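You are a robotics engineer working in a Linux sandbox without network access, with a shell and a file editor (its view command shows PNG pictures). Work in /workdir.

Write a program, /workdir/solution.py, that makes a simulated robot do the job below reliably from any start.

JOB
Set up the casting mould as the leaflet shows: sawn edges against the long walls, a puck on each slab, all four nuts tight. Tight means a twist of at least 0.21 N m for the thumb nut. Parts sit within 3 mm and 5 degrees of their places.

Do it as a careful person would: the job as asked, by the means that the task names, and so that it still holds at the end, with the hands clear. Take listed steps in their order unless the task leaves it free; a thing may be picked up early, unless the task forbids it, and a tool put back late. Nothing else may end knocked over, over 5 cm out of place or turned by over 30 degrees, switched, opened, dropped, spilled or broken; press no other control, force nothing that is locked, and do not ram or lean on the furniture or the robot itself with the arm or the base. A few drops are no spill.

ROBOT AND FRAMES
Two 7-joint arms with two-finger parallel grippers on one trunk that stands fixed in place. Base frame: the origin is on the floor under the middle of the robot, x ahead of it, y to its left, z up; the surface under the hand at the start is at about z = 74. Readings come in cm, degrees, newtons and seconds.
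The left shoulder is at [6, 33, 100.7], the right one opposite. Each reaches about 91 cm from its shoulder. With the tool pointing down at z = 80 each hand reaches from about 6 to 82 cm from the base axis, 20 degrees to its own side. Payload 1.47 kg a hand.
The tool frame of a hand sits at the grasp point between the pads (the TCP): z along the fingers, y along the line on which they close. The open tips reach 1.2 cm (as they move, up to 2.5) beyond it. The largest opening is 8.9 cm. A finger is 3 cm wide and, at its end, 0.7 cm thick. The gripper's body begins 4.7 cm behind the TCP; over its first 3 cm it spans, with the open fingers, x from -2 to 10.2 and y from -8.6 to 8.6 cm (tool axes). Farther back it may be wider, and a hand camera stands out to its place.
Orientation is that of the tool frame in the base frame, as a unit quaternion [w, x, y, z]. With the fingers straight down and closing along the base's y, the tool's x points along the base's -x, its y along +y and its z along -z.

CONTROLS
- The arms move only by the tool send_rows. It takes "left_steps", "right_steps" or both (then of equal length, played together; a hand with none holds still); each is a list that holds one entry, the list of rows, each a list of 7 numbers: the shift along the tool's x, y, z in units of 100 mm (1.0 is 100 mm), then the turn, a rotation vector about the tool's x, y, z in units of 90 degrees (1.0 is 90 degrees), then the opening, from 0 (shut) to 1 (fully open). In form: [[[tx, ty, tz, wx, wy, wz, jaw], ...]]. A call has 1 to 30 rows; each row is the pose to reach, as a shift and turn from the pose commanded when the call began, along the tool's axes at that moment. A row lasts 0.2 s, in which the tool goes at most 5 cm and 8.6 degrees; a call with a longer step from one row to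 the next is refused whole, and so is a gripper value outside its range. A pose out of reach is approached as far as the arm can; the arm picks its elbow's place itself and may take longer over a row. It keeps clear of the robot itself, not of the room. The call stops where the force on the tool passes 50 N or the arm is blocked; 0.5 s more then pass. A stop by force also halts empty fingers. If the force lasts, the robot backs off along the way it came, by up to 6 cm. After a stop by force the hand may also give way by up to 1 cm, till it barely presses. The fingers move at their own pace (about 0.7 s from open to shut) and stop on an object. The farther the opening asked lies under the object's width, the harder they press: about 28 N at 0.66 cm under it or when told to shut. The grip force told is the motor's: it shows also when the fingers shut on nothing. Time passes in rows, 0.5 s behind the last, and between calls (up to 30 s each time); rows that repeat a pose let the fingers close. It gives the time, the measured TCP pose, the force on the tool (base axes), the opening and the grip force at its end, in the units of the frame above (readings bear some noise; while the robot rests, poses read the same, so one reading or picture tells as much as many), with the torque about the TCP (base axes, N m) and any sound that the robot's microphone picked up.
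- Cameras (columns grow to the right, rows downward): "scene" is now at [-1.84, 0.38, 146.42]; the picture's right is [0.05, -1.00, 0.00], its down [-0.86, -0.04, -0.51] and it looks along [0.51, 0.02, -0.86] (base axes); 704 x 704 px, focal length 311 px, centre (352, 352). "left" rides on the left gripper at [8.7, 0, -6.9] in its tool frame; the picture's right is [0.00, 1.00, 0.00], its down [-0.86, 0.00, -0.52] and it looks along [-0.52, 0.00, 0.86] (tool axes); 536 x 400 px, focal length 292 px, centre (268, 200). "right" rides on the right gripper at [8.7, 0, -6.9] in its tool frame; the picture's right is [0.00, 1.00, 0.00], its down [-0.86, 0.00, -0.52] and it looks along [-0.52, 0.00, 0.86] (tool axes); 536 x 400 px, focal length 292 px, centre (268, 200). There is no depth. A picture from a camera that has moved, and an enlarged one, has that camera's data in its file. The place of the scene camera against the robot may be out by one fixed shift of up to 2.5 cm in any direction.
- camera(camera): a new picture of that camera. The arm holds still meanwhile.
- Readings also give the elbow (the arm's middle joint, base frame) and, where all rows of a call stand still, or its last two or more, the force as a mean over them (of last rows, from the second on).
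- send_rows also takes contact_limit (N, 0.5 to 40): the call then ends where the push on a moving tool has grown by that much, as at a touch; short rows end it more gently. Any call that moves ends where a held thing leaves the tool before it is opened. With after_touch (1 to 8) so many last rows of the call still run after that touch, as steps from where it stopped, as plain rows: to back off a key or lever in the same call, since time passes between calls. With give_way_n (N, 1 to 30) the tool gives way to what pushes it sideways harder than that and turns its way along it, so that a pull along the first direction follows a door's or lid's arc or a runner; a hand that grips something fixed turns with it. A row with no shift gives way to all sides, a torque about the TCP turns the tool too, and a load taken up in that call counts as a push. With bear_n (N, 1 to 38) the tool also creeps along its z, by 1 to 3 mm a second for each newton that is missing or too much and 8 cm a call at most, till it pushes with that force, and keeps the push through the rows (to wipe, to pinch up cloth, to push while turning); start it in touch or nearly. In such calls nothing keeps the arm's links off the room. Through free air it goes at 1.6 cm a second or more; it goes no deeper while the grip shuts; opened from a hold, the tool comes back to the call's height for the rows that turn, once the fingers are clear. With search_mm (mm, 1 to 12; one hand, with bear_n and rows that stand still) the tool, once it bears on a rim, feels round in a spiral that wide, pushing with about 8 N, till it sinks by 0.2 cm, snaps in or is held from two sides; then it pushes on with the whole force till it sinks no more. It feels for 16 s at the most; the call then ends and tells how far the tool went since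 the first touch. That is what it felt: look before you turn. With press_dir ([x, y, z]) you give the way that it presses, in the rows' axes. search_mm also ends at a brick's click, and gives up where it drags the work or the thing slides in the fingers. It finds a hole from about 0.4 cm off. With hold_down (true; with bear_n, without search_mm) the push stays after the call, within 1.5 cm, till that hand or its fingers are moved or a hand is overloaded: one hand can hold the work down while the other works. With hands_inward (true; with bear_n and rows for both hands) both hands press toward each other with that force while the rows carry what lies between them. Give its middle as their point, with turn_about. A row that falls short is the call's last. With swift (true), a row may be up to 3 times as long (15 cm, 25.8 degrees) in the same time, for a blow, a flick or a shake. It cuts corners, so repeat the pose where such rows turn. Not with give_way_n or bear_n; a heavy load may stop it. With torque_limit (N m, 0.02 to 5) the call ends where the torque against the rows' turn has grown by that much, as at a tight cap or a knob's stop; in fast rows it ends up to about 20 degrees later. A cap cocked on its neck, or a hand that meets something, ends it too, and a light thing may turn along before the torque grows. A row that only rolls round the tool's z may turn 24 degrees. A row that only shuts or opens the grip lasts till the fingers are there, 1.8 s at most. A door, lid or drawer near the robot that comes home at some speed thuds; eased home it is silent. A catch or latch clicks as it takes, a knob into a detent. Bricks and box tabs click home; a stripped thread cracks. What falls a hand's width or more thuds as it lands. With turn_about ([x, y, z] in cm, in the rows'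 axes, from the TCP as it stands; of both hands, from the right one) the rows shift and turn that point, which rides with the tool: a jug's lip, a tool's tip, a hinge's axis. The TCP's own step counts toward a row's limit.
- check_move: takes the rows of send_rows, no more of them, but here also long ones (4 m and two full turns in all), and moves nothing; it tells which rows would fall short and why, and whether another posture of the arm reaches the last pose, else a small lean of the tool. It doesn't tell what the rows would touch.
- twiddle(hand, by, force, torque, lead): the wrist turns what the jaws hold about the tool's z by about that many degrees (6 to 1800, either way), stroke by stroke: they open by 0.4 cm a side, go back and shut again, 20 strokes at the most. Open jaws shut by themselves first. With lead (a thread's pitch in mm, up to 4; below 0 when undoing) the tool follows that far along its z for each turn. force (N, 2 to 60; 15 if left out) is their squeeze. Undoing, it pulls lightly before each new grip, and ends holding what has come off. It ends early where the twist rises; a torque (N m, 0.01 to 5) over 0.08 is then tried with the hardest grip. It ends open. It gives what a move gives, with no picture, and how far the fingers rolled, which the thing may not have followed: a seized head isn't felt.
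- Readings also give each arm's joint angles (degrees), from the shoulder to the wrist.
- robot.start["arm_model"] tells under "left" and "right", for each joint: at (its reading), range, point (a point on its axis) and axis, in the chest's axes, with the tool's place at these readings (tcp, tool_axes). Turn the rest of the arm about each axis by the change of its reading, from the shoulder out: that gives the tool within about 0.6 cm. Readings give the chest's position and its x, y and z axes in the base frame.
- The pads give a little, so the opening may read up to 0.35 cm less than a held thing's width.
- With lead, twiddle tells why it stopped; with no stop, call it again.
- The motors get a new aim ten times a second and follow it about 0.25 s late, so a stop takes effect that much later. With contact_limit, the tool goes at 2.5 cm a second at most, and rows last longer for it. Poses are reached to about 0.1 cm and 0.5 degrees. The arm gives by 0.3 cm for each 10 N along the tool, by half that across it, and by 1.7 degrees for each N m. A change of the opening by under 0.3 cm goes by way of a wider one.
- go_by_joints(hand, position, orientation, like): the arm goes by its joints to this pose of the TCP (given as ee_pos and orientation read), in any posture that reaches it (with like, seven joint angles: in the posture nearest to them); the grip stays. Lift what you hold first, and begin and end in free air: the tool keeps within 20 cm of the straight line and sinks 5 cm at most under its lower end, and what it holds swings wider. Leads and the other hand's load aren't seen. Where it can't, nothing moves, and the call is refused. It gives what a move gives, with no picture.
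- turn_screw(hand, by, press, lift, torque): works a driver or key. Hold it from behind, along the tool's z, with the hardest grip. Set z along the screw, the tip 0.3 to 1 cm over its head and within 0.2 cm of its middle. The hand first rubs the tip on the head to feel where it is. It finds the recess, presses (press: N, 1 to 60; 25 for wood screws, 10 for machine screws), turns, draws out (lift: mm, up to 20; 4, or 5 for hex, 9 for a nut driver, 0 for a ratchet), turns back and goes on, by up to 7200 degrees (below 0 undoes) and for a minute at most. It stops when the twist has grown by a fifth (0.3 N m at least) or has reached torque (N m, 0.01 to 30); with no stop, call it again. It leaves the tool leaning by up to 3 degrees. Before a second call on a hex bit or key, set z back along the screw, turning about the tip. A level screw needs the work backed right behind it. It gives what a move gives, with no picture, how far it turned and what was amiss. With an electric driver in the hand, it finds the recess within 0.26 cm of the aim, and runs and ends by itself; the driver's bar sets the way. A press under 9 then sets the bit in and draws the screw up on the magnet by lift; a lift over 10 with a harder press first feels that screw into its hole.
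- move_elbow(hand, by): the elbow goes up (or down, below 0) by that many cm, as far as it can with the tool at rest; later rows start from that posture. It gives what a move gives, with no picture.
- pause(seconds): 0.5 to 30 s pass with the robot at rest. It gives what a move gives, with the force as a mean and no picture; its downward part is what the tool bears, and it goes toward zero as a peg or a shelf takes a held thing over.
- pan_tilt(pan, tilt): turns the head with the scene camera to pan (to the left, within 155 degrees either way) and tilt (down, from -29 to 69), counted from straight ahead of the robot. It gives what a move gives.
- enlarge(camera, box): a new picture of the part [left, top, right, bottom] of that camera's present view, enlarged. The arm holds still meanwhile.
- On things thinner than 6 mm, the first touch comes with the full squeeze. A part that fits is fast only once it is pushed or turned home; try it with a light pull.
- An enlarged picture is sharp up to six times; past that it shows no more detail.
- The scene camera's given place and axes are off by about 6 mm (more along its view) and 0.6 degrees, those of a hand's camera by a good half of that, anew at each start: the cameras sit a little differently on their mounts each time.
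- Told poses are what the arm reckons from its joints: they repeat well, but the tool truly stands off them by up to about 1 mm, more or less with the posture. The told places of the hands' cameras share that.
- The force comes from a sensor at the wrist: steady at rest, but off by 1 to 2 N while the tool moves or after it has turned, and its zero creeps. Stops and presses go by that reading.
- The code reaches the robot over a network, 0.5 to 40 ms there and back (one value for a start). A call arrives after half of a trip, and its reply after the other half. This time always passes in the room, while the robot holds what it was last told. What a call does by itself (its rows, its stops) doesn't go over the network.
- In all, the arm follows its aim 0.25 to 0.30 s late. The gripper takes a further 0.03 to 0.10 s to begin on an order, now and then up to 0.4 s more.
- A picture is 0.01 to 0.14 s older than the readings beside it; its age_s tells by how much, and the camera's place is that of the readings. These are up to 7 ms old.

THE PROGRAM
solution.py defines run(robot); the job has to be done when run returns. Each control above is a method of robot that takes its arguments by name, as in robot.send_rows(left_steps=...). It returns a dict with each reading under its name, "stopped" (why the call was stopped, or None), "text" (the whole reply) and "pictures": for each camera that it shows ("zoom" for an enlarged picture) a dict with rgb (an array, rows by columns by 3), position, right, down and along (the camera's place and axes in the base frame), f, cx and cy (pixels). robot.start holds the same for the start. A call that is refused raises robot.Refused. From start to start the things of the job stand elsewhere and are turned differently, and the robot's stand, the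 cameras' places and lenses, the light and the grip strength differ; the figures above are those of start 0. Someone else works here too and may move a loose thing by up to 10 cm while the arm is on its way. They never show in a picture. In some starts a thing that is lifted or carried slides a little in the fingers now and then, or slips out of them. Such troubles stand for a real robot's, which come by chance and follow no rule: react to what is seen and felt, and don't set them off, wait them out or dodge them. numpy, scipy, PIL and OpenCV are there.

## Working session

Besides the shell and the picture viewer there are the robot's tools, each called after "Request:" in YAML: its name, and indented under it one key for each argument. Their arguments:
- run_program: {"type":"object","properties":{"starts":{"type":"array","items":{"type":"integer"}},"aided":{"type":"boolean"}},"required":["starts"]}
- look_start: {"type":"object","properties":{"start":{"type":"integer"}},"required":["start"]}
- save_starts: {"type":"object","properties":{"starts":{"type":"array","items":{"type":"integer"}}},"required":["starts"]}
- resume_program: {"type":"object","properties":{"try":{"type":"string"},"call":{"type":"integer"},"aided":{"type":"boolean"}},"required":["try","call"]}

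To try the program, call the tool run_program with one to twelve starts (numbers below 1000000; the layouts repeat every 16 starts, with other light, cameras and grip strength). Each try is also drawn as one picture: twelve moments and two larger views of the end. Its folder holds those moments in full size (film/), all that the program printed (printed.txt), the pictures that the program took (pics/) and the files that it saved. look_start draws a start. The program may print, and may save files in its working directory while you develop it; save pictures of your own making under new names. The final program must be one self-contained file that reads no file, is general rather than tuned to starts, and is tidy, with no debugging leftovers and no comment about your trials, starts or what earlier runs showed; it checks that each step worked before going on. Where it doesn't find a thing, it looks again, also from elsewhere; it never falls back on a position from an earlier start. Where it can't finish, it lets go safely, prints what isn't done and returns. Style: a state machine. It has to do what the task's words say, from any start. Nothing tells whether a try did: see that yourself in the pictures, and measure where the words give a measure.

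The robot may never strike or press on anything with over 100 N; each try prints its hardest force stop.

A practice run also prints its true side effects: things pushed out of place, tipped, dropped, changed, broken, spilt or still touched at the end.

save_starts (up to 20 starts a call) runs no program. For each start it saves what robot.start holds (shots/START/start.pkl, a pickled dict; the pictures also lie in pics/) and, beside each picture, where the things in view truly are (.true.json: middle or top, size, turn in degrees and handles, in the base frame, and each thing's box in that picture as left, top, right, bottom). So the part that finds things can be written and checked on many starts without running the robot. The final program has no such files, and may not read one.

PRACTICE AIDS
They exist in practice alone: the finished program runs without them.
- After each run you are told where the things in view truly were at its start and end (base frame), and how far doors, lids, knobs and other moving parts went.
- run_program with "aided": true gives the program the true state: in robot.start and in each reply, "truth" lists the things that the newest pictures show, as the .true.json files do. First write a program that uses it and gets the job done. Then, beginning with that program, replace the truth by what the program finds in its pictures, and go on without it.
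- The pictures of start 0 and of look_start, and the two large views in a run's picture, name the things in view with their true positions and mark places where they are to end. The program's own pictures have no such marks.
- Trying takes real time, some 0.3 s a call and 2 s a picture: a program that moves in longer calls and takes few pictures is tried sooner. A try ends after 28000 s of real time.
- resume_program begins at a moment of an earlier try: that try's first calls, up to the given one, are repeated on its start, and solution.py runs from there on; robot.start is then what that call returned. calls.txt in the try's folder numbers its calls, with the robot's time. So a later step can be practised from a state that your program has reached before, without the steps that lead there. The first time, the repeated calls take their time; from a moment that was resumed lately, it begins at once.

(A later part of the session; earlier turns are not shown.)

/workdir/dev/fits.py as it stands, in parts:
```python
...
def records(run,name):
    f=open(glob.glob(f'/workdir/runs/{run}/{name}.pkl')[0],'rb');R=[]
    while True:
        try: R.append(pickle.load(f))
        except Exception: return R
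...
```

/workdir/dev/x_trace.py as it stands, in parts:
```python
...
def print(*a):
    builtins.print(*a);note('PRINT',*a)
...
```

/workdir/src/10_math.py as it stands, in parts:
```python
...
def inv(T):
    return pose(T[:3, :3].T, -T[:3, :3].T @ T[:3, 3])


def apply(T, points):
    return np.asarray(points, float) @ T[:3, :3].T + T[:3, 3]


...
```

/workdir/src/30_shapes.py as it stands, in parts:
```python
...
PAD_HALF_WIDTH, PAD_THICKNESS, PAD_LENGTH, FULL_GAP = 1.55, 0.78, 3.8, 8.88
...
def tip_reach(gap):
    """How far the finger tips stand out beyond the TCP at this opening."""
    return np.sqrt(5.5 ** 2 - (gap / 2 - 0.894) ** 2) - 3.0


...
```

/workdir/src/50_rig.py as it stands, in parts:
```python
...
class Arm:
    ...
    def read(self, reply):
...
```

```bash
cd /workdir && for s in 34 35 37 43 38 39; do echo "=== $s"; n=$(grep -m1 "STATE fit_in_with_both" runs/017_start$s/trace.txt | cut -d' ' -f1 | tr -d '#'); if [ -n "$n" ]; then W=230 dev/tr 017_start$s $((n+6)) $((n+20)) | grep -v "camera\|track" | cut -c1-260; fi; done
```

```text
=== 34
#80 152s > r 7r p [69.43 -10.36 83.93] f [0.2 0.7 -1.3] t [0.03 -0.07 -0.02] gap 0.0 22.0
#81 155s > l 10r L5 p [69.36 24.2 80.42] f [-0.3 0.2 -0.4] t [-0.06 -0.06 0.01] gap 0.0 19.6
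#81 155s > r 10r L5 p [69.41 -9.74 80.35] f [-0.1 0.1 0.2] t [-0.03 0 -0.01] gap 0.0 22.1
#82 156s > l 6r {'hands_inward': True, 'bear_n': 12} p [69.51 23.79 80.45] f [-0.3 11.4 0.3] t [0.05 -0.01 0.03] gap 0.0 19.2
#82 156s > r 6r {'hands_inward': True, 'bear_n': 12} p [69.63 -9.33 80.37] f [-0.5 -10.7 1.4] t [-0.03 0 -0.04] gap 0.0 22.0
#83 162s > l 17r {'contact_limit': 15, 'hands_inward': True, 'bear_n': 12} p [75.09 23.68 86.98] f [-0.3 12.2 -0.9] t [0.06 -0.04 0.05] gap 0.0 19.3
#83 162s > r 17r {'contact_limit': 15, 'hands_inward': True, 'bear_n': 12} p [75.33 -9.45 86.82] f [0. -11.7 -1.4] t [-0.1 0.01 -0.07] gap 0.0 21.9
#84 162s > view 22 left
#85 162s > view 23 right
#86 166s > l 9r {'contact_limit': 5, 'hands_inward': True, 'bear_n': 12} p [77.48 23.7 86.43] f [-0.1 12. -1.1] t [0.04 -0.01 0.05] gap 0.0 19.3
#86 166s > r 9r {'contact_limit': 5, 'hands_inward': True, 'bear_n': 12} p [77.48 -9.43 86.23] f [0.2 -11.7 -1.1] t [-0.11 0.03 -0.04] gap 0.0 21.4
#87 167s > l 4r {'hands_inward': True, 'bear_n': 12} p [77.48 23.69 86.38] f [0. 12.3 -0.9] t [0.06 0 0.05] gap 0.0 19.0
#87 167s > r 4r {'hands_inward': True, 'bear_n': 12} p [77.43 -9.47 86.15] f [0.2 -12. -1.3] t [-0.11 0.03 -0.04] gap 0.0 21.8
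#88 171s > l 16r {'contact_limit': 2.5, 'hands_inward': True, 'bear_n': 12} p [77.51 23.73 85.25] f [0. 12.1 -0.8] t [0.07 0.02 0.03] gap 0.0 18.8
#88 171s > r 16r {'contact_limit': 2.5, 'hands_inward': True, 'bear_n': 12} p [77.4 -9.4 85.01] f [0.2 -12.1 -1.1] t [-0.12 0.05 -0.03] gap 0.0 22.4
#89 173s > l 15r {'contact_limit': 6, 'hands_inward': True, 'bear_n': 12} p [77.53 23.7 83.82] f [-0.3 0.1 0.6] t [0.01 -0.01 0.03] gap 0.0 19.3 stopped in row 8 (left hand): the force on the tool changed by as much as was asked; 
#89 173s > r 15r {'contact_limit': 6, 'hands_inward': True, 'bear_n': 12} p [77.48 -9.33 83.77] f [-0.1 0.4 0.2] t [-0.05 0 -0.04] gap 0.0 22.0 stopped in row 8 (left hand): the force on the tool changed by as much as was asked; t
#90 175s > l 11r {'contact_limit': 6, 'hands_inward': True, 'bear_n': 12} p [77.57 22.48 83.14] f [0.4 -0.1 0.3] t [0.02 0.04 0 ] gap 0.0 18.7 stopped in row 5 (right hand): the force on the tool changed by as much as was asked; t
#90 175s > r 11r {'contact_limit': 6, 'hands_inward': True, 'bear_n': 12} p [77.66 -8.29 83.24] f [0.2 -1. 0.5] t [-0.01 0.03 0.03] gap 0.0 22.2 stopped in row 5 (right hand): the force on the tool changed by as much as was asked;
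#91 176s > l 9r {'contact_limit': 6, 'hands_inward': True, 'bear_n': 12} p [77.6 22.01 83.16] f [-0.8 -0.9 2. ] t [-0.05 0 0.01] gap 0.0 19.5 stopped in row 3 (left hand): the force on the tool changed by as much as was asked; the
#91 176s > r 9r {'contact_limit': 6, 'hands_inward': True, 'bear_n': 12} p [77.67 -7.66 83.23] f [-0.8 0.8 1.7] t [0.1 -0.02 0.01] gap 0.0 22.4 stopped in row 3 (left hand): the force on the tool changed by as much as was asked; t
#92 177s > l 9r {'contact_limit': 6, 'hands_inward': True, 'bear_n': 12} p [77.74 21.77 83.13] f [-0.7 -0.5 1.9] t [-0.01 0.03 0 ] gap 0.0 18.8 stopped in row 3 (left hand): the force on the tool changed by as much as was asked; t
#92 177s > r 9r {'contact_limit': 6, 'hands_inward': True, 'bear_n': 12} p [77.77 -7.41 83.25] f [-0.5 0.5 1.3] t [0.02 0.03 0.01] gap 0.0 22.7 stopped in row 3 (left hand): the force on the tool changed by as much as was asked; t
#93 178s > l 9r {'contact_limit': 6, 'hands_inward': True, 'bear_n': 12} p [77.8 21.51 83.14] f [-0.4 -0.9 1.5] t [0. -0.01 0.03] gap 0.0 19.0 stopped in row 3 (right hand): the force on the tool changed by as much as was asked; t
#93 178s > r 9r {'contact_limit': 6, 'hands_inward': True, 'bear_n': 12} p [77.87 -7.12 83.24] f [-0.2 0.9 1.4] t [0.05 0.02 0.01] gap 0.0 21.4 stopped in row 3 (right hand): the force on the tool changed by as much as was asked; 
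#94 180s > l 7r {'contact_limit': 15, 'hands_inward': True, 'bear_n': 12} p [77.86 18.03 86.51] f [0. -0.4 0.1] t [0.04 0.01 0.03] gap 0.0 19.5
#94 180s > r 7r {'contact_limit': 15, 'hands_inward': True, 'bear_n': 12} p [77.92 -3.65 86.59] f [0.1 0.1 -0.2] t [0.01 -0.01 -0.01] gap 0.0 22.2
=== 35
#79 147s > r 7r p [70.05 -10.52 83.97] f [0.5 0.1 0.6] t [-0.04 0.11 0.03] gap 0.0 18.0
#80 150s > l 10r L5 p [70.05 23.93 80.4 ] f [-0.3 0 0.1] t [0.01 -0.03 0.03] gap 0.0 18.0
#80 150s > r 10r L5 p [70.17 -9.96 80.38] f [0. -0.2 -0.1] t [0.02 -0.01 0.01] gap 0.0 18.0
#81 151s > l 6r {'hands_inward': True, 'bear_n': 12} p [70.22 23.41 80.44] f [-0.8 11.1 0 ] t [0.1 -0.04 0.1 ] gap 0.0 17.4
#81 151s > r 6r {'hands_inward': True, 'bear_n': 12} p [70.43 -9.43 80.42] f [-0.9 -11.2 1.2] t [-0.06 -0.01 -0.06] gap 0.0 17.7
#82 159s > l 21r {'contact_limit': 15, 'hands_inward': True, 'bear_n': 12} p [80.16 23.33 86.8 ] f [-0.3 12.5 -1.3] t [0.07 -0.04 0.07] gap 0.0 16.8
#82 159s > r 21r {'contact_limit': 15, 'hands_inward': True, 'bear_n': 12} p [80.3 -9.5 86.88] f [0.2 -12.1 -1.2] t [-0.12 0.02 -0.07] gap 0.0 18.5
#83 159s > view 22 left
#84 159s > view 23 right
#85 162s > l 9r {'contact_limit': 5, 'hands_inward': True, 'bear_n': 12} p [82.54 23.41 86.43] f [-0.2 12.1 -0.8] t [0.11 -0.01 0.09] gap 0.0 17.2
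#85 162s > r 9r {'contact_limit': 5, 'hands_inward': True, 'bear_n': 12} p [82.58 -9.45 86.25] f [0.2 -12.4 -1.2] t [-0.08 0.04 -0.02] gap 0.0 17.2
#86 164s > l 4r {'hands_inward': True, 'bear_n': 12} p [82.62 23.3 86.43] f [-0.3 11.9 -1.1] t [0.07 -0.02 0.06] gap 0.0 17.7
#86 164s > r 4r {'hands_inward': True, 'bear_n': 12} p [82.64 -9.57 86.01] f [-0.3 -11.4 -1.7] t [-0.1 -0.06 -0.09] gap 0.0 17.9
#87 166s > l 17r {'contact_limit': 2.5, 'hands_inward': True, 'bear_n': 12} p [82.63 23.21 86.01] f [-0.2 -0.2 0.3] t [0.05 -0.01 0.04] gap 0.0 17.7 stopped in row 9 (right hand): the force on the tool changed by as much as was as
#87 166s > r 17r {'contact_limit': 2.5, 'hands_inward': True, 'bear_n': 12} p [82.65 -9.39 85.7 ] f [-0.1 0.1 -0.8] t [0.06 -0.06 -0.01] gap 0.0 18.3 stopped in row 9 (right hand): the force on the tool changed by as much as was a
#88 167s > l 2r {'contact_limit': 15, 'hands_inward': True, 'bear_n': 12} p [82.68 22.38 86.62] f [-0.3 0 0. ] t [0. -0.03 0.03] gap 0.0 17.5
#88 167s > r 2r {'contact_limit': 15, 'hands_inward': True, 'bear_n': 12} p [82.64 -8.48 86.21] f [0.4 0.2 -0.5] t [0.01 0.01 0.01] gap 0.0 17.7
#89 169s > l 6r {'contact_limit': 15, 'hands_inward': True, 'bear_n': 12} p [80.17 18.24 87.07] f [-0.4 0.2 -0.1] t [-0.02 -0.04 0.03] gap 0.0 17.4
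#89 169s > r 6r {'contact_limit': 15, 'hands_inward': True, 'bear_n': 12} p [80.17 -4.36 86.97] f [0.4 0 -0.6] t [0.04 0.01 0.02] gap 0.0 17.5
#90 169s > view 24 left
#91 169s > view 25 right
#91 169s PRINT Trouble: the long wall is not seen in the hand as it should be
#91 169s STATE put_back far long wall wall 274 cpu 23
=== 37
#82 164s > r 7r p [65.18 -20.5 84.01] f [1. 3.5 -3.4] t [-0.07 -0.14 -0.15] gap 0.0 13.4
#83 166s > l 10r L5 p [64.95 13.94 80.42] f [0. -0.5 0.3] t [0.08 0.02 0.04] gap 0.0 17.6
#83 166s > r 10r L5 p [65.26 -20.05 80.36] f [-0.2 -0.1 0 ] t [0.02 -0.02 -0.01] gap 0.0 13.4
#84 168s > l 6r {'hands_inward': True, 'bear_n': 12} p [65.11 13.49 80.42] f [-1.1 11.4 1.1] t [0.05 -0.03 0.07] gap 0.0 16.8
#84 168s > r 6r {'hands_inward': True, 'bear_n': 12} p [65.37 -19.63 80.43] f [-0.2 -12.1 0.3] t [-0.06 0 -0.04] gap 0.0 12.9
#85 176s > l 21r {'contact_limit': 15, 'hands_inward': True, 'bear_n': 12} p [75.13 13.67 86.86] f [-0.2 12.1 -1.1] t [0.13 -0.01 0.08] gap 0.0 17.1
#85 176s > r 21r {'contact_limit': 15, 'hands_inward': True, 'bear_n': 12} p [75.15 -19.48 86.93] f [-0.1 -12.3 -1.1] t [-0.1 -0.01 -0.08] gap 0.0 13.4
#86 176s > view 22 left
#87 176s > view 23 right
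#88 179s > l 9r {'contact_limit': 5, 'hands_inward': True, 'bear_n': 12} p [77.54 13.6 86.3 ] f [-0.2 11.5 -1.4] t [0.14 -0.04 0.11] gap 0.0 16.8
#88 179s > r 9r {'contact_limit': 5, 'hands_inward': True, 'bear_n': 12} p [77.65 -19.58 86.47] f [-0.1 -12. -0.9] t [-0.11 -0.01 -0.07] gap 0.0 13.3
#89 181s > l 4r {'hands_inward': True, 'bear_n': 12} p [77.52 13.63 86.17] f [-0.1 12.4 -1. ] t [0.1 0.03 0.03] gap 0.0 17.4
#89 181s > r 4r {'hands_inward': True, 'bear_n': 12} p [77.7 -19.54 86.49] f [-0.2 -12.4 -0.9] t [-0.08 -0.04 -0.07] gap 0.0 13.3
#90 184s > l 16r {'contact_limit': 2.5, 'hands_inward': True, 'bear_n': 12} p [77.46 13.57 85.14] f [0. 11.5 -1. ] t [0.15 -0.07 0.13] gap 0.0 16.8
#90 184s > r 16r {'contact_limit': 2.5, 'hands_inward': True, 'bear_n': 12} p [77.64 -19.61 85.5 ] f [0.6 -12. -0.8] t [-0.09 0 -0.06] gap 0.0 13.1
#91 186s > l 15r {'contact_limit': 6, 'hands_inward': True, 'bear_n': 12} p [77.53 13.62 83.63] f [-0.2 0 0. ] t [0. -0.02 0.03] gap 0.0 17.2 stopped in row 7 (right hand): the force on the tool changed by as much as was asked; th
#91 186s > r 15r {'contact_limit': 6, 'hands_inward': True, 'bear_n': 12} p [77.64 -19.49 83.96] f [-0.1 -0.2 0 ] t [0.03 -0.03 0 ] gap 0.0 13.4 stopped in row 7 (right hand): the force on the tool changed by as much as was asked;
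#92 188s > l 10r {'contact_limit': 6, 'hands_inward': True, 'bear_n': 12} p [77.6 12.59 83.14] f [-0.6 0.7 0.6] t [0.03 -0.02 0.03] gap 0.0 16.8 stopped in row 5 (left hand): the force on the tool changed by as much as was asked; 
#92 188s > r 10r {'contact_limit': 6, 'hands_inward': True, 'bear_n': 12} p [77.63 -18.11 83.27] f [-0.5 0.7 1.6] t [0.04 0.03 0 ] gap 0.0 13.0 stopped in row 5 (left hand): the force on the tool changed by as much as was asked; t
#93 189s > l 8r {'contact_limit': 6, 'hands_inward': True, 'bear_n': 12} p [77.6 12.59 83.14] f [-0.3 0.7 0.3] t [0.02 -0.04 0.02] gap 0.0 17.4 stopped in row 3 (right hand): the force on the tool changed by as much as was asked; 
#93 189s > r 8r {'contact_limit': 6, 'hands_inward': True, 'bear_n': 12} p [77.66 -18.1 83.27] f [0.1 0.1 0.4] t [-0.02 0.03 0 ] gap 0.0 13.7 stopped in row 3 (right hand): the force on the tool changed by as much as was asked; th
#94 190s > l 8r {'contact_limit': 6, 'hands_inward': True, 'bear_n': 12} p [77.6 12.58 83.14] f [-0.9 0.8 0.7] t [0.04 -0.05 0.05] gap 0.0 17.4 stopped in row 3 (left hand): the force on the tool changed by as much as was asked; t
#94 190s > r 8r {'contact_limit': 6, 'hands_inward': True, 'bear_n': 12} p [77.67 -18.03 83.26] f [0. 0.5 0.8] t [-0.01 0.01 -0.02] gap 0.0 13.2 stopped in row 3 (left hand): the force on the tool changed by as much as was asked; 
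#95 191s > l 8r {'contact_limit': 6, 'hands_inward': True, 'bear_n': 12} p [77.61 12.57 83.15] f [-0.5 0.4 0.7] t [0.03 0.01 0.01] gap 0.0 17.2 stopped in row 3 (left hand): the force on the tool changed by as much as was asked; t
#95 191s > r 8r {'contact_limit': 6, 'hands_inward': True, 'bear_n': 12} p [77.7 -17.98 83.26] f [0. 0.6 0.2] t [-0.04 -0.01 -0.03] gap 0.0 13.1 stopped in row 3 (left hand): the force on the tool changed by as much as was asked; 
#96 193s > l 7r {'contact_limit': 15, 'hands_inward': True, 'bear_n': 12} p [77.64 9.1 86.6 ] f [-0.3 -0.2 0.2] t [0.04 -0.02 0.04] gap 0.0 17.2
#96 193s > r 7r {'contact_limit': 15, 'hands_inward': True, 'bear_n': 12} p [77.76 -14.53 86.76] f [-0.3 -0.2 0 ] t [0.04 -0.04 -0.02] gap 0.0 13.7
=== 43
#80 155s > r 7r p [67.93 -15.55 83.93] f [-0.1 0.1 0.6] t [-0.05 -0.04 -0.01] gap 0.0 22.9
#81 158s > l 10r L5 p [67.95 18.93 80.42] f [0.2 -0.2 0.1] t [0.04 0.02 -0.01] gap 0.0 21.1
#81 158s > r 10r L5 p [67.9 -14.94 80.44] f [0.3 0.2 0 ] t [-0.01 0.03 0 ] gap 0.0 23.0
#82 160s > l 6r {'hands_inward': True, 'bear_n': 12} p [68.14 18.45 80.47] f [0.4 11.1 0.6] t [0.12 0.02 0.05] gap 0.0 21.1
#82 160s > r 6r {'hands_inward': True, 'bear_n': 12} p [68.01 -14.5 80.47] f [0. -10.8 1. ] t [-0.07 0.02 -0.05] gap 0.0 22.7
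#83 166s > l 19r {'contact_limit': 15, 'hands_inward': True, 'bear_n': 12} p [75.2 18.43 86.93] f [-0.1 11.6 -1. ] t [0.13 -0.02 0.06] gap 0.0 21.0
#83 166s > r 19r {'contact_limit': 15, 'hands_inward': True, 'bear_n': 12} p [75.26 -14.48 86.89] f [0.2 -11.7 -1.1] t [-0.1 0.03 -0.05] gap 0.0 22.4
#84 166s > view 22 left
#85 166s > view 23 right
#86 170s > l 9r {'contact_limit': 5, 'hands_inward': True, 'bear_n': 12} p [77.58 18.48 86.21] f [0.3 11.8 -1.1] t [0.12 0.01 0.04] gap 0.0 21.1
#86 170s > r 9r {'contact_limit': 5, 'hands_inward': True, 'bear_n': 12} p [77.43 -14.47 86.39] f [0. -11.7 -1. ] t [-0.13 0.03 -0.06] gap 0.0 22.7
#87 171s > l 4r {'hands_inward': True, 'bear_n': 12} p [77.63 18.46 86.12] f [0. 11.9 -1. ] t [0.13 -0.02 0.06] gap 0.0 20.8
#87 171s > r 4r {'hands_inward': True, 'bear_n': 12} p [77.31 -14.49 86.37] f [-0.2 -12. -1.1] t [-0.08 -0.02 -0.05] gap 0.0 22.2
#88 174s > l 16r {'contact_limit': 2.5, 'hands_inward': True, 'bear_n': 12} p [77.55 18.29 85.46] f [0.3 -0.2 0.2] t [0.02 0.03 -0.01] gap 0.0 22.0 stopped in row 12 (right hand): the force on the tool changed by as much as was as
#88 174s > r 16r {'contact_limit': 2.5, 'hands_inward': True, 'bear_n': 12} p [77.28 -14.29 85.58] f [0.1 0.3 -0.2] t [-0.02 -0.02 -0.03] gap 0.0 22.7 stopped in row 12 (right hand): the force on the tool changed by as much as was
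#89 175s > l 2r {'contact_limit': 15, 'hands_inward': True, 'bear_n': 12} p [77.55 17.44 86.4 ] f [0.1 0.2 -0.1] t [-0.01 0 -0.03] gap 0.0 20.8
#89 175s > r 2r {'contact_limit': 15, 'hands_inward': True, 'bear_n': 12} p [77.33 -13.5 86.57] f [0. 0.1 0 ] t [-0.02 -0.02 -0.02] gap 0.0 22.2
#90 177s > l 6r {'contact_limit': 15, 'hands_inward': True, 'bear_n': 12} p [74.95 13.32 86.95] f [0.1 0.1 0 ] t [-0.01 0 -0.02] gap 0.0 21.1
#90 177s > r 6r {'contact_limit': 15, 'hands_inward': True, 'bear_n': 12} p [74.83 -9.21 86.94] f [0.1 0.1 0 ] t [-0.02 -0.01 -0.02] gap 0.0 22.8
#91 177s > view 24 left
#92 177s > view 25 right
#92 177s PRINT Trouble: the long wall is not seen in the hand as it should be
#92 177s STATE put_back far long wall wall 305 cpu 27
=== 38
#79 155s > r 7r p [70.07 -15.51 84.01] f [0.2 0 0. ] t [0.1 0.17 0.09] gap 0.0 21.8
#80 158s > l 10r L5 p [70.09 19.01 80.41] f [0. -0.2 -0.2] t [0.01 -0.02 0.02] gap 0.0 20.8
#80 158s > r 10r L5 p [70.15 -15.02 80.4 ] f [0.1 -0.1 0 ] t [0.01 0 0.01] gap 0.0 22.1
#81 160s > l 6r {'hands_inward': True, 'bear_n': 12} p [70.26 18.5 80.44] f [-0.4 11.1 0.4] t [0.02 0 0.03] gap 0.0 19.8
#81 160s > r 6r {'hands_inward': True, 'bear_n': 12} p [70.34 -14.46 80.46] f [-0.4 -11.2 0.4] t [-0.05 0.01 -0.03] gap 0.0 22.1
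#82 167s > l 21r {'contact_limit': 15, 'hands_inward': True, 'bear_n': 12} p [80.12 18.53 86.87] f [0. 12.1 -1. ] t [0.07 0.02 0.03] gap 0.0 20.5
#82 167s > r 21r {'contact_limit': 15, 'hands_inward': True, 'bear_n': 12} p [80.22 -14.47 86.91] f [-0.1 -11.8 -1.2] t [-0.08 -0.03 -0.06] gap 0.0 21.8
#83 167s > view 22 left
#84 167s > view 23 right
#85 170s > l 9r {'contact_limit': 5, 'hands_inward': True, 'bear_n': 12} p [82.44 18.57 86.28] f [0.5 12.2 -1. ] t [0.04 0.07 -0.03] gap 0.0 20.4
#85 170s > r 9r {'contact_limit': 5, 'hands_inward': True, 'bear_n': 12} p [82.52 -14.44 86.3 ] f [0.1 -11.4 -1. ] t [-0.13 0.02 -0.06] gap 0.0 22.4
#86 171s > l 4r {'hands_inward': True, 'bear_n': 12} p [82.51 18.52 86.21] f [-0.1 12.6 -1.1] t [0.05 0 0.03] gap 0.0 19.9
#86 171s > r 4r {'hands_inward': True, 'bear_n': 12} p [82.55 -14.49 86.21] f [0.2 -11.9 -0.9] t [-0.14 0.04 -0.06] gap 0.0 22.1
#87 175s > l 16r {'contact_limit': 2.5, 'hands_inward': True, 'bear_n': 12} p [82.54 18.47 85.01] f [0.1 12.2 -0.7] t [0.11 0.05 0.02] gap 0.0 20.2
#87 175s > r 16r {'contact_limit': 2.5, 'hands_inward': True, 'bear_n': 12} p [82.53 -14.5 85.24] f [-0.1 -12.3 -1.1] t [-0.08 0.01 -0.05] gap 0.0 21.8
#88 178s > l 15r {'contact_limit': 6, 'hands_inward': True, 'bear_n': 12} p [82.41 18.53 80.65] f [-0.4 12.1 -0.9] t [0.15 -0.01 0.1 ] gap 0.0 20.6
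#88 178s > r 15r {'contact_limit': 6, 'hands_inward': True, 'bear_n': 12} p [82.48 -14.45 80.68] f [0.2 -12.2 -0.9] t [-0.13 0.03 -0.05] gap 0.0 22.4
#89 180s > l 8r {'contact_limit': 3, 'hands_inward': True, 'bear_n': 12} p [82.47 18.53 80.47] f [-0.1 0.7 0 ] t [0.05 0.03 0 ] gap 0.0 20.8 stopped in row 7 (left hand): the force on the tool changed by as much as was asked; the 
#89 180s > r 8r {'contact_limit': 3, 'hands_inward': True, 'bear_n': 12} p [82.52 -14.5 80.49] f [-0.2 -0.7 0 ] t [-0.04 0.01 -0.01] gap 0.0 22.1 stopped in row 7 (left hand): the force on the tool changed by as much as was asked;
#90 183s > l 12r p [78.35 24.49 86.88] f [-0.1 -0.1 0.3] t [0.04 0.01 0.01] gap 0.0 20.6
#90 183s > r 12r p [78.34 -20.48 86.83] f [0.1 0 0. ] t [0.01 0.02 0 ] gap 0.0 21.9
#91 185s > l 2r p [78.35 24.48 86.86] f [0. -0.1 0.5] t [0.05 0.04 0.01] gap 8.88 0.1
#92 187s > r 2r p [78.33 -20.46 86.84] f [0. 0.2 0.1] t [-0.02 0 -0.02] gap 8.88 0.1
#93 187s > view 24 left
=== 39
#81 154s > r 7r p [65.16 -20.44 83.97] f [-0.4 -0.2 0.3] t [-0.02 0.05 -0.02] gap 0.0 23.0
#82 157s > l 10r L5 p [65.08 14.02 80.45] f [0. 0 0.] t [0. 0 0.] gap 0.0 22.3
#82 157s > r 10r L5 p [65.19 -19.89 80.38] f [-0.3 0.2 0.1] t [-0.03 -0.03 -0.04] gap 0.0 22.8
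#83 158s > l 6r {'hands_inward': True, 'bear_n': 12} p [65.27 13.46 80.48] f [0.2 11.2 0.4] t [0.05 -0.01 0.05] gap 0.0 22.8
#83 158s > r 6r {'hands_inward': True, 'bear_n': 12} p [65.34 -19.39 80.43] f [-0.6 -11.5 0.6] t [-0.05 -0.03 -0.04] gap 0.0 22.6
#84 166s > l 21r {'contact_limit': 15, 'hands_inward': True, 'bear_n': 12} p [75.18 13.49 86.9 ] f [-0.1 12.3 -1. ] t [0.1 -0.01 0.06] gap 0.0 22.8
#84 166s > r 21r {'contact_limit': 15, 'hands_inward': True, 'bear_n': 12} p [75.17 -19.35 87.03] f [-0.4 -11.9 -1.1] t [-0.12 -0.04 -0.08] gap 0.0 22.9
#85 166s > view 22 left
#86 166s > view 23 right
#87 169s > l 9r {'contact_limit': 5, 'hands_inward': True, 'bear_n': 12} p [77.59 13.53 86.25] f [-0.1 11.7 -1. ] t [0.15 0.07 0.07] gap 0.0 22.6
#87 169s > r 9r {'contact_limit': 5, 'hands_inward': True, 'bear_n': 12} p [77.46 -19.3 86.34] f [-0.5 -12.2 -0.8] t [-0.13 -0.07 -0.08] gap 0.0 22.5
#88 170s > l 4r {'hands_inward': True, 'bear_n': 12} p [77.56 13.51 86.2 ] f [0.2 12.3 -1. ] t [0.09 0.02 0.03] gap 0.0 22.7
#88 170s > r 4r {'hands_inward': True, 'bear_n': 12} p [77.41 -19.32 86.13] f [-0.5 -12.3 -0.9] t [-0.11 -0.01 -0.07] gap 0.0 22.8
#89 174s > l 16r {'contact_limit': 2.5, 'hands_inward': True, 'bear_n': 12} p [77.65 13.52 85.14] f [0.1 11.8 -0.8] t [0.14 0.05 0.06] gap 0.0 21.7
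#89 174s > r 16r {'contact_limit': 2.5, 'hands_inward': True, 'bear_n': 12} p [77.52 -19.29 85.11] f [-0.1 -12.1 -0.9] t [-0.11 0 -0.04] gap 0.0 22.3
#90 177s > l 15r {'contact_limit': 6, 'hands_inward': True, 'bear_n': 12} p [77.6 13.54 80.66] f [0.1 12.1 -1. ] t [0.13 0.01 0.06] gap 0.0 22.1
#90 177s > r 15r {'contact_limit': 6, 'hands_inward': True, 'bear_n': 12} p [77.48 -19.28 80.78] f [-0.1 -12. -0.9] t [-0.15 0.02 -0.07] gap 0.0 23.0
#91 179s > l 9r {'contact_limit': 3, 'hands_inward': True, 'bear_n': 12} p [77.63 13.55 80.46] f [-0.3 0.8 0 ] t [0.02 0 0.01] gap 0.0 22.8 stopped in row 8 (left hand): the force on the tool changed by as much as was asked; the c
#91 179s > r 9r {'contact_limit': 3, 'hands_inward': True, 'bear_n': 12} p [77.55 -19.31 80.45] f [-0.6 -0.7 -0.3] t [-0.04 -0.04 -0.04] gap 0.0 22.4 stopped in row 8 (left hand): the force on the tool changed by as much as was as
#92 183s > l 13r p [73.46 19.52 86.89] f [0.1 0 -0.1] t [-0.01 0 -0.01] gap 0.0 23.1
#92 183s > r 13r p [73.42 -25.3 86.81] f [-0.3 0.2 0 ] t [-0.01 -0.03 -0.03] gap 0.0 23.0
#93 184s > l 2r p [73.46 19.51 86.9 ] f [0.2 -0.1 0.1] t [0.02 0.02 -0.01] gap 8.87 0.1
#94 186s > r 2r p [73.41 -25.31 86.81] f [-0.1 0.3 0.1] t [-0.04 -0.01 -0.02] gap 8.87 0.1
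#95 186s > view 24 left
```

```bash
cd /workdir && grep -h "^#87 .*> l" runs/017_start35/trace.txt | cut -c150-700; grep -h "^#89 .*> l" runs/017_start38/trace.txt | cut -c150-700; ls runs/017_start35; sed -n 88,90p runs/017_start35/calls.txt | cut -c1-400; cat dev/x_trace.py | head -60; grep -n "def end_holds" -A12 src/62_choose.py; grep -n "LONG_WALL =" -B12 -A3 src/30_shapes.py
```

```text
 -0.01  0.04] gap 0.0 17.7 q [ -3  51   8  71  48  35 -44] stopped in row 9 (right hand): the force on the tool changed by as much as was asked; the commanded pose now lies on the row's line, as far along as the tool got
3 0.  ] gap 0.0 20.8 q [ 14  59 -14  68  74  40 -53] stopped in row 7 (left hand): the force on the tool changed by as much as was asked; the commanded pose now lies on the row's line, as far along as the tool got
calls.txt
film
film.png
fits.pkl
pics
printed.txt
solution.py
states.pkl
trace.txt
views.pkl
88 167.0 s send_rows
89 169.2 s send_rows
90 169.2 s camera
import pickle,time,sys,io,builtins
np.set_printoptions(precision=2,suppress=True,linewidth=200)
_tr=open('trace.txt','w');_n=[0,0.0];_views=open('views.pkl','wb');_nv=[0]
def note(*a):
    builtins.print(f'#{_n[0]} {_n[1]:.0f}s',*a,file=_tr);_tr.flush()
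def print(*a):
    builtins.print(*a);note('PRINT',*a)
_call=Rig.call
def _traced(self,control,**kw):
    _n[0]+=1
    try: r=_call(self,control,**kw)
    except Trouble as e: note('REFUSED',e);raise
    _n[1]=r.get('time_s',_n[1])
    if control in('camera','enlarge'): return r
    opts={k:v for k,v in kw.items() if not k.endswith('steps') and k not in('position','orientation','like')}
    extra=[l for l in r['text'].split('\n') if not l.startswith(('left_','right_','left joints','right joints','chest','head','time','stops so'))]
    for a in self.arms:
        if a.name+'_steps' in kw or kw.get('hand')==a.name:
            st=kw.get(a.name+'_steps')
            note('  >',a.name[0],control if not st else f'{len(st[0])}r',opts or '','p',a.T[:3,3],'z',a.T[:3,2],'f',a.force,'t',a.torque,'gap',a.gap,a.squeeze,'q',a.joints.round().astype(int),*extra)
    return r
Rig.call=_traced
_view_of=Rig.view_of
def _kept(self,picture,camera):
    v=_view_of(self,picture,camera);v.n=_nv[0];_nv[0]+=1;note('  > view',v.n,camera.name)
    pickle.dump(dict(png=cv2.imencode('.jpg',v.raw[...,::-1],[cv2.IMWRITE_JPEG_QUALITY,97,cv2.IMWRITE_JPEG_SAMPLING_FACTOR,cv2.IMWRITE_JPEG_SAMPLING_FACTOR_444])[1],told=v.told,f=v.told_f,centre=v.told_centre,cam=camera.name,blockers=(v.blockers.T,v.blockers.half,v.blockers.round),mount=camera.mount.copy(),balance=camera.balance.copy(),call=_n[0],tools={a.name:(a.T,a.gap,a.joints) for a in self.arms}),_views);_views.flush()
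    return v
Rig.view_of=_kept
121:    def end_holds(self):
122-        """For each arm, the pose (from the plate's axes at a long wall's middle) at which its shut fingers meet an end."""
123-        holds = {}
124-        for arm in self.rig.arms:
125-            T = tool_pose((0, 0, 0), 0, 33) @ turn(X, -33 * arm.side)
126-            tip = apply(T, (0, arm.side * PAD_THICKNESS, tip_reach(0)))
127-            holds[arm] = shift((0, arm.side * LONG_WALL.half[0], 0.3) - tip) @ T
128-        return holds
129-
130-    def strokes(self, slot):
131-        """A hold on the nut of a slot from which a hand can turn it clockwise, by how much, and a test for a posture."""
132-        obstacles, options = self.bench.obstacles(slot.body), []
133-        site = Site(NUT, self.bench.pose_of(slot), obstacles, slot.entry, margins=(0.6,))
```

```bash
cd /workdir && grep -n "LONG_WALL\|def long_wall\|STUD" src/30_shapes.py; sed -n '/^def long_wall/,/^$/p' src/30_shapes.py; cat dev/fits.py | head -40; grep -h "thud\|sound\|slid\|left the\|leaves" runs/017*/trace.txt | sed -E 's/.*gap [0-9. ]*q \[[^]]*\]//' | sort | uniq -c | sort -rn | head; grep -c . runs/017_start35/printed.txt
```

```text
7:STUD_X, STUD_Y, STUD_HEIGHT, STUD_RADIUS = 7.4, 6.25, 5.5, 0.39
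228:def long_wall():
240:    return shape.hole(STUD_Y, HOLE_RADIUS, -z, z).hole(-STUD_Y, HOLE_RADIUS, -z, z)
247:    return shape.hole(STUD_X, HOLE_RADIUS, -z, z).hole(-STUD_X, HOLE_RADIUS, -z, z)
278:    return [(a * STUD_X, b * STUD_Y) for a in (1, -1) for b in (1, -1)]
283:    studs = [cylinder(a, b, STUD_RADIUS, 0, STUD_HEIGHT) for a, b in stud_places()]
292:            shape.edge((a, b, 0.4), (a, b, STUD_HEIGHT - 0.2), radius=side * STUD_RADIUS)
293:        shape.prism(circle(STUD_RADIUS - 0.08, 12) + [a, b], 0, STUD_HEIGHT, 1.0, sides=-1, levels=(1,))
368:LONG_WALL, SHORT_WALL = long_wall(), short_wall()
374:KIT = {LONG_WALL: 2, SHORT_WALL: 3, RED_SLAB: 2, YELLOW_SLAB: 2, BAR: 2, NUT: 4, PUCK: 4}
384:    return [turn(X, roll) for roll in ((0, 180, 90, -90) if shape is LONG_WALL else (0, 90, 40, -40))]
def long_wall():
    x, y, z = 14.5, 1.2, 1.7
    floor = y - GROOVE_DEPTH
    outline, sides, cuts = [(-x, y), (-x, -y), (x, -y), (x, y)], [1, 1, 1, 1], [x]
    for middle in (GROOVE_STEP, 0, -GROOVE_STEP):
        a, b = middle + GROOVE_WIDTH / 2, middle - GROOVE_WIDTH / 2
        outline += [(a, y), (a, floor), (b, floor), (b, y)]
        sides += [-1, -1, -1, 1]
        cuts += [a, b]
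    ribs = [block(a, b, -y, y, -z, z) for a, b in np.reshape(cuts + [-x], (-1, 2))]
    shape = Shape("long wall", "blue", [block(-x, x, -y, floor, -z, z)] + ribs).same_when_flipped(Y)
    shape.prism(outline, -z, z, 2 * y, sides=sides).bevelled(0.03)
    return shape.hole(STUD_Y, HOLE_RADIUS, -z, z).hole(-STUD_Y, HOLE_RADIUS, -z, z)

# fits.py RUN view[,view..] : draws the recorded fits
_k=__name__;__name__="__main__";exec(open("/workdir/dev/env.py").read());__name__=_k
BYNAME.update({'table':TABLE,'leaflet':LEAFLET})
def records(run,name):
    f=open(glob.glob(f'/workdir/runs/{run}/{name}.pkl')[0],'rb');R=[]
    while True:
        try: R.append(pickle.load(f))
        except Exception: return R
def get_views(run,ns):
    D=records(run,'views');cams={n:Camera(n) for n in ('left','right','scene')};V=[]
    for n in ns:
        d=D[n];T=d['told'];c=cams[d['cam']];c.mount[:len(d["mount"])]=d["mount"];c.balance[:]=d['balance']
        v=View(dict(rgb=cv2.imdecode(d['png'],1)[...,::-1].copy(),position=T[:3,3],right=T[:3,0],down=T[:3,1],along=T[:3,2],f=d['f'],cx=d['centre'][0]+.5,cy=d['centre'][1]+.5),c,Solids(arrays=d['blockers']));v.tools=d['tools'];v.n=n;V.append(v)
    return V
mk=lambda L:[Body(BYNAME[n],T) for n,T in L]
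if __name__=='__main__':
    ims=[];a=sys.argv[1:];sc=float(os.environ.get('S',1.3))
    for run,ns in zip(a[::2],a[1::2]):
        F=records(run,'fits')
        for v in get_views(run,[int(x) for x in ns.split(',')]):
            outs=[];R=[r for r in F if v.n in r['views']]
            for r in R[-2:]:
                if 'own' in r: v.own[:]=r['own'][r['views'].index(v.n)]
                B=mk(r['bodies']);S=B+mk(r['scenery'])
                outs+=[Outline(v,b,S).search(.08) for b in B]
            im=draw(v,[] if os.environ.get('RAW') else outs,sc*400/v.size[1]);cv2.putText(im,f'{run} {v.n}',(3,14),0,.5,(255,255,0));ims.append(im)
    sheet(ims,min(len(ims),int(os.environ.get('C',2))))
      1 #655 1308s PRINT Trouble: stopped in row 8 (right hand): the held thing left the tool; the commanded pose is now the measured one
      1 #260 520s PRINT Trouble: stopped in row 15 (right hand): the held thing left the tool; the commanded pose is now the measured one
      1  stopped in row 8 (right hand): the held thing left the tool; the commanded pose is now the measured one
      1  stopped in row 3 (left hand): the held thing left the tool; the commanded pose is now the measured one
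      1  stopped in row 15 (right hand): the held thing left the tool; the commanded pose is now the measured one
4
```

```bash
cd /workdir && python3 - <<'E'
from PIL import Image
import glob
fs=[]
for s,n in ((35,83),(35,84),(34,84),(34,85)):
    g=sorted(glob.glob(f'runs/017_start{s}/pics/*'))
    print(len(g),[x.split('/')[-1] for x in g if x.endswith('png')][20:27])
    break
E
```

```text
232 ['064_zoom.png', '069_left.png', '074_left.png', '078_left.png', '086_left.png', '103_left.png', '104_right.png']
```

```bash
cd /workdir && export OMP_NUM_THREADS=1 OPENBLAS_NUM_THREADS=1; grep -n "HOLE_RADIUS =\|HOLE_RADIUS," src/30_shapes.py | head -2; S=1 python3 dev/fits.py 017_start35 22,23 017_start38 22,23; python3 - <<'E'
import sys
sys.argv=['x']
__name__='x'
exec(open('/workdir/dev/fits.py').read())
for s in (34,35,37,43,38,39,41,42,46,47):
    F=records(f'017_start{s}','fits');D=None
    R=[r for r in F if len(r['views'])==2 and len(r['bodies'])==1 and r['bodies'][0][0]=='long wall']
    D=records(f'017_start{s}','views')
    for r in R:
        t=D[r['views'][0]]['tools']
        if t['left'][1]>0.1 or t['right'][1]>0.1: continue
        T=r['bodies'][0][1]
        tips=[apply(inv(T)@t[n][0],(0,sd*PAD_THICKNESS,tip_reach(0))) for n,sd in (('left',1),('right',-1))]
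        print(s,r['views'],T[:3,3],'zaxis',np.degrees(T[:2,2]),'tips',*tips)
        break
E
```

```text
8:HOLE_RADIUS = 0.475
240:    return shape.hole(STUD_Y, HOLE_RADIUS, -z, z).hole(-STUD_Y, HOLE_RADIUS, -z, z)Traceback (most recent call last):
  File "<stdin>", line 4, in <module>
  File "<string>", line 2, in <module>
  File "<string>", line 1, in <module>
ModuleNotFoundError: No module named 'common'
```

View /workdir/m.png

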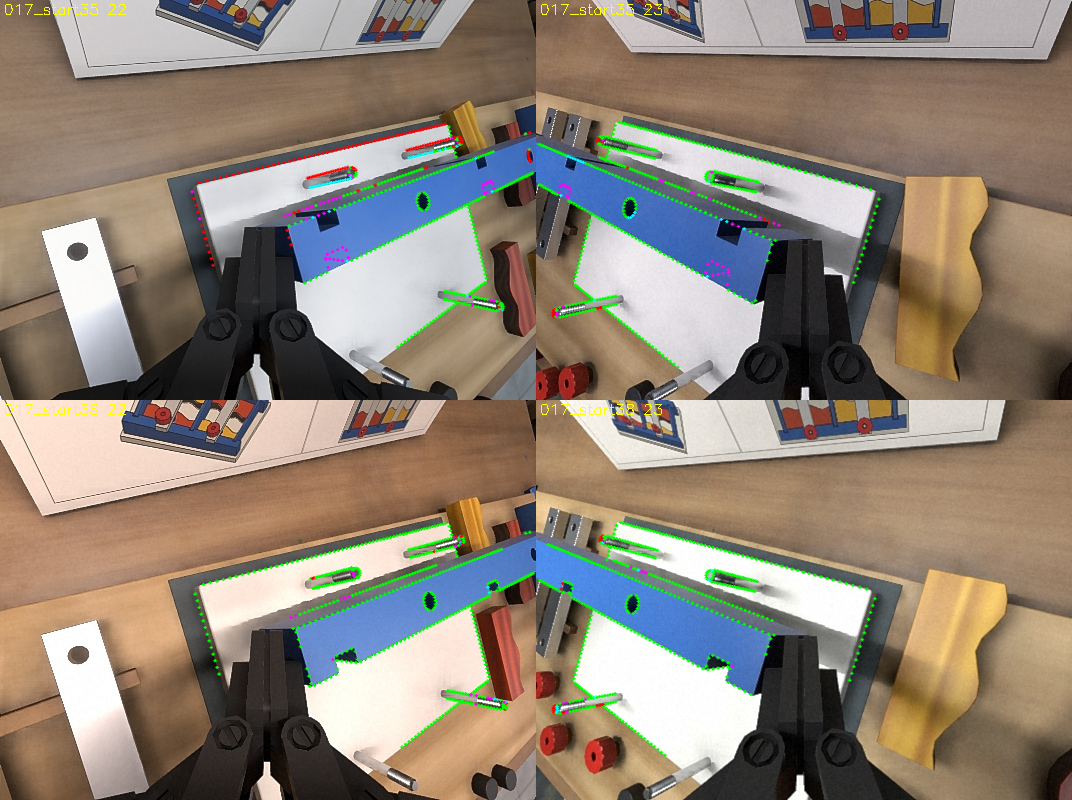

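```bash
cd /workdir && export OMP_NUM_THREADS=1 OPENBLAS_NUM_THREADS=1; C=3 S=0.85 python3 dev/fits.py 017_start34 22,23 017_start37 22,23 017_start43 22,23; dev/sm 017_start35 0 100; dev/sm 017_start34 0 100;dev/sm 017_start37 0 100;dev/sm 017_start43 0 100; cat dev/st.py | head -30
```

```text
== 017_start35 [surv#7] m96w
#53 83s flwall l:5/15>-90/15 s0 $1.0 86 84 [down] 84 86 [ands] m83w 73w m73w 13w(1.1)v24
  !!#91 the long wall is not seen in the hand as it should be [put_#91]
== 017_start34 [surv#7] m94w
#54 84s flwall l:0/15>-90/15 s0 $0.7 98 89 [down] 93 97 [ands] m86w 85w m69wv24 20w(2.2)v24
  !!#97 the long wall is not seen in the hand as it should be [put_#97]
== 017_start37 [surv#7] m95w
#56 91s flwall l:2/0>90/0 s3 $1.9 93 94 [down] 94 97 [ands] m79w 83w m57wv24 10wv24
  !!#99 the long wall is not seen in the hand as it should be [put_#99]
== 017_start43 [surv#7] m94w
#54 87s flwall l:-0/15>-90/15 s0 $0.8 96 92 [down] 93 98 [ands] m90w 83w m78w 07w(0.5)v24
  !!#92 the long wall is not seen in the hand as it should be [put_#92]
_nm=__name__;__name__='x';exec(open('/workdir/dev/fits.py').read());__name__=_nm
class FakeRobot: start=pickle.load(open('/workdir/shots/0/start.pkl','rb'))
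def job_at(run,call=None,state=None):
    d=[d for d in records(run,'states') if (call is None or d['call']==call) and state in (None,d['state'])][0]
    FakeRobot.start.update(d['start']);j=Job(FakeRobot);b=j.bench
    b.plate,b.board,b.leaflet=[Body(s,T) for s,T in zip((BASE_PLATE,KIT_BOARD,LEAFLET),d['fixed'])]
    b.parts=[Body(BYNAME[n],T) for n,T,_ in d['parts']];g=lambda i:None if i is None else b.parts[i]
    for s,(i,dn) in zip(b.slots,d['slots']): s.body,s.done=g(i),dn
    j.slot=None if d['slot'] is None else b.slots[d['slot']];j.body=g(d['body'])
    for a in j.rig.arms: a.T=a.rest;a.joints=a.kinematics.joints(a.rest)
    return j
def desc(c):
    f=lambda h:f"{'A' if h.site.aloft else ''}{heading(h.tool[:3,0]):.0f}/{angle(h.tool[:3,2],-Z):.0f}"
    return f"{c.arm.name[0]}:{f(c.pick)}>{f(c.put)} s{c.pick.grip[0,3]:.0f} ${c.cost:.1f}"
```

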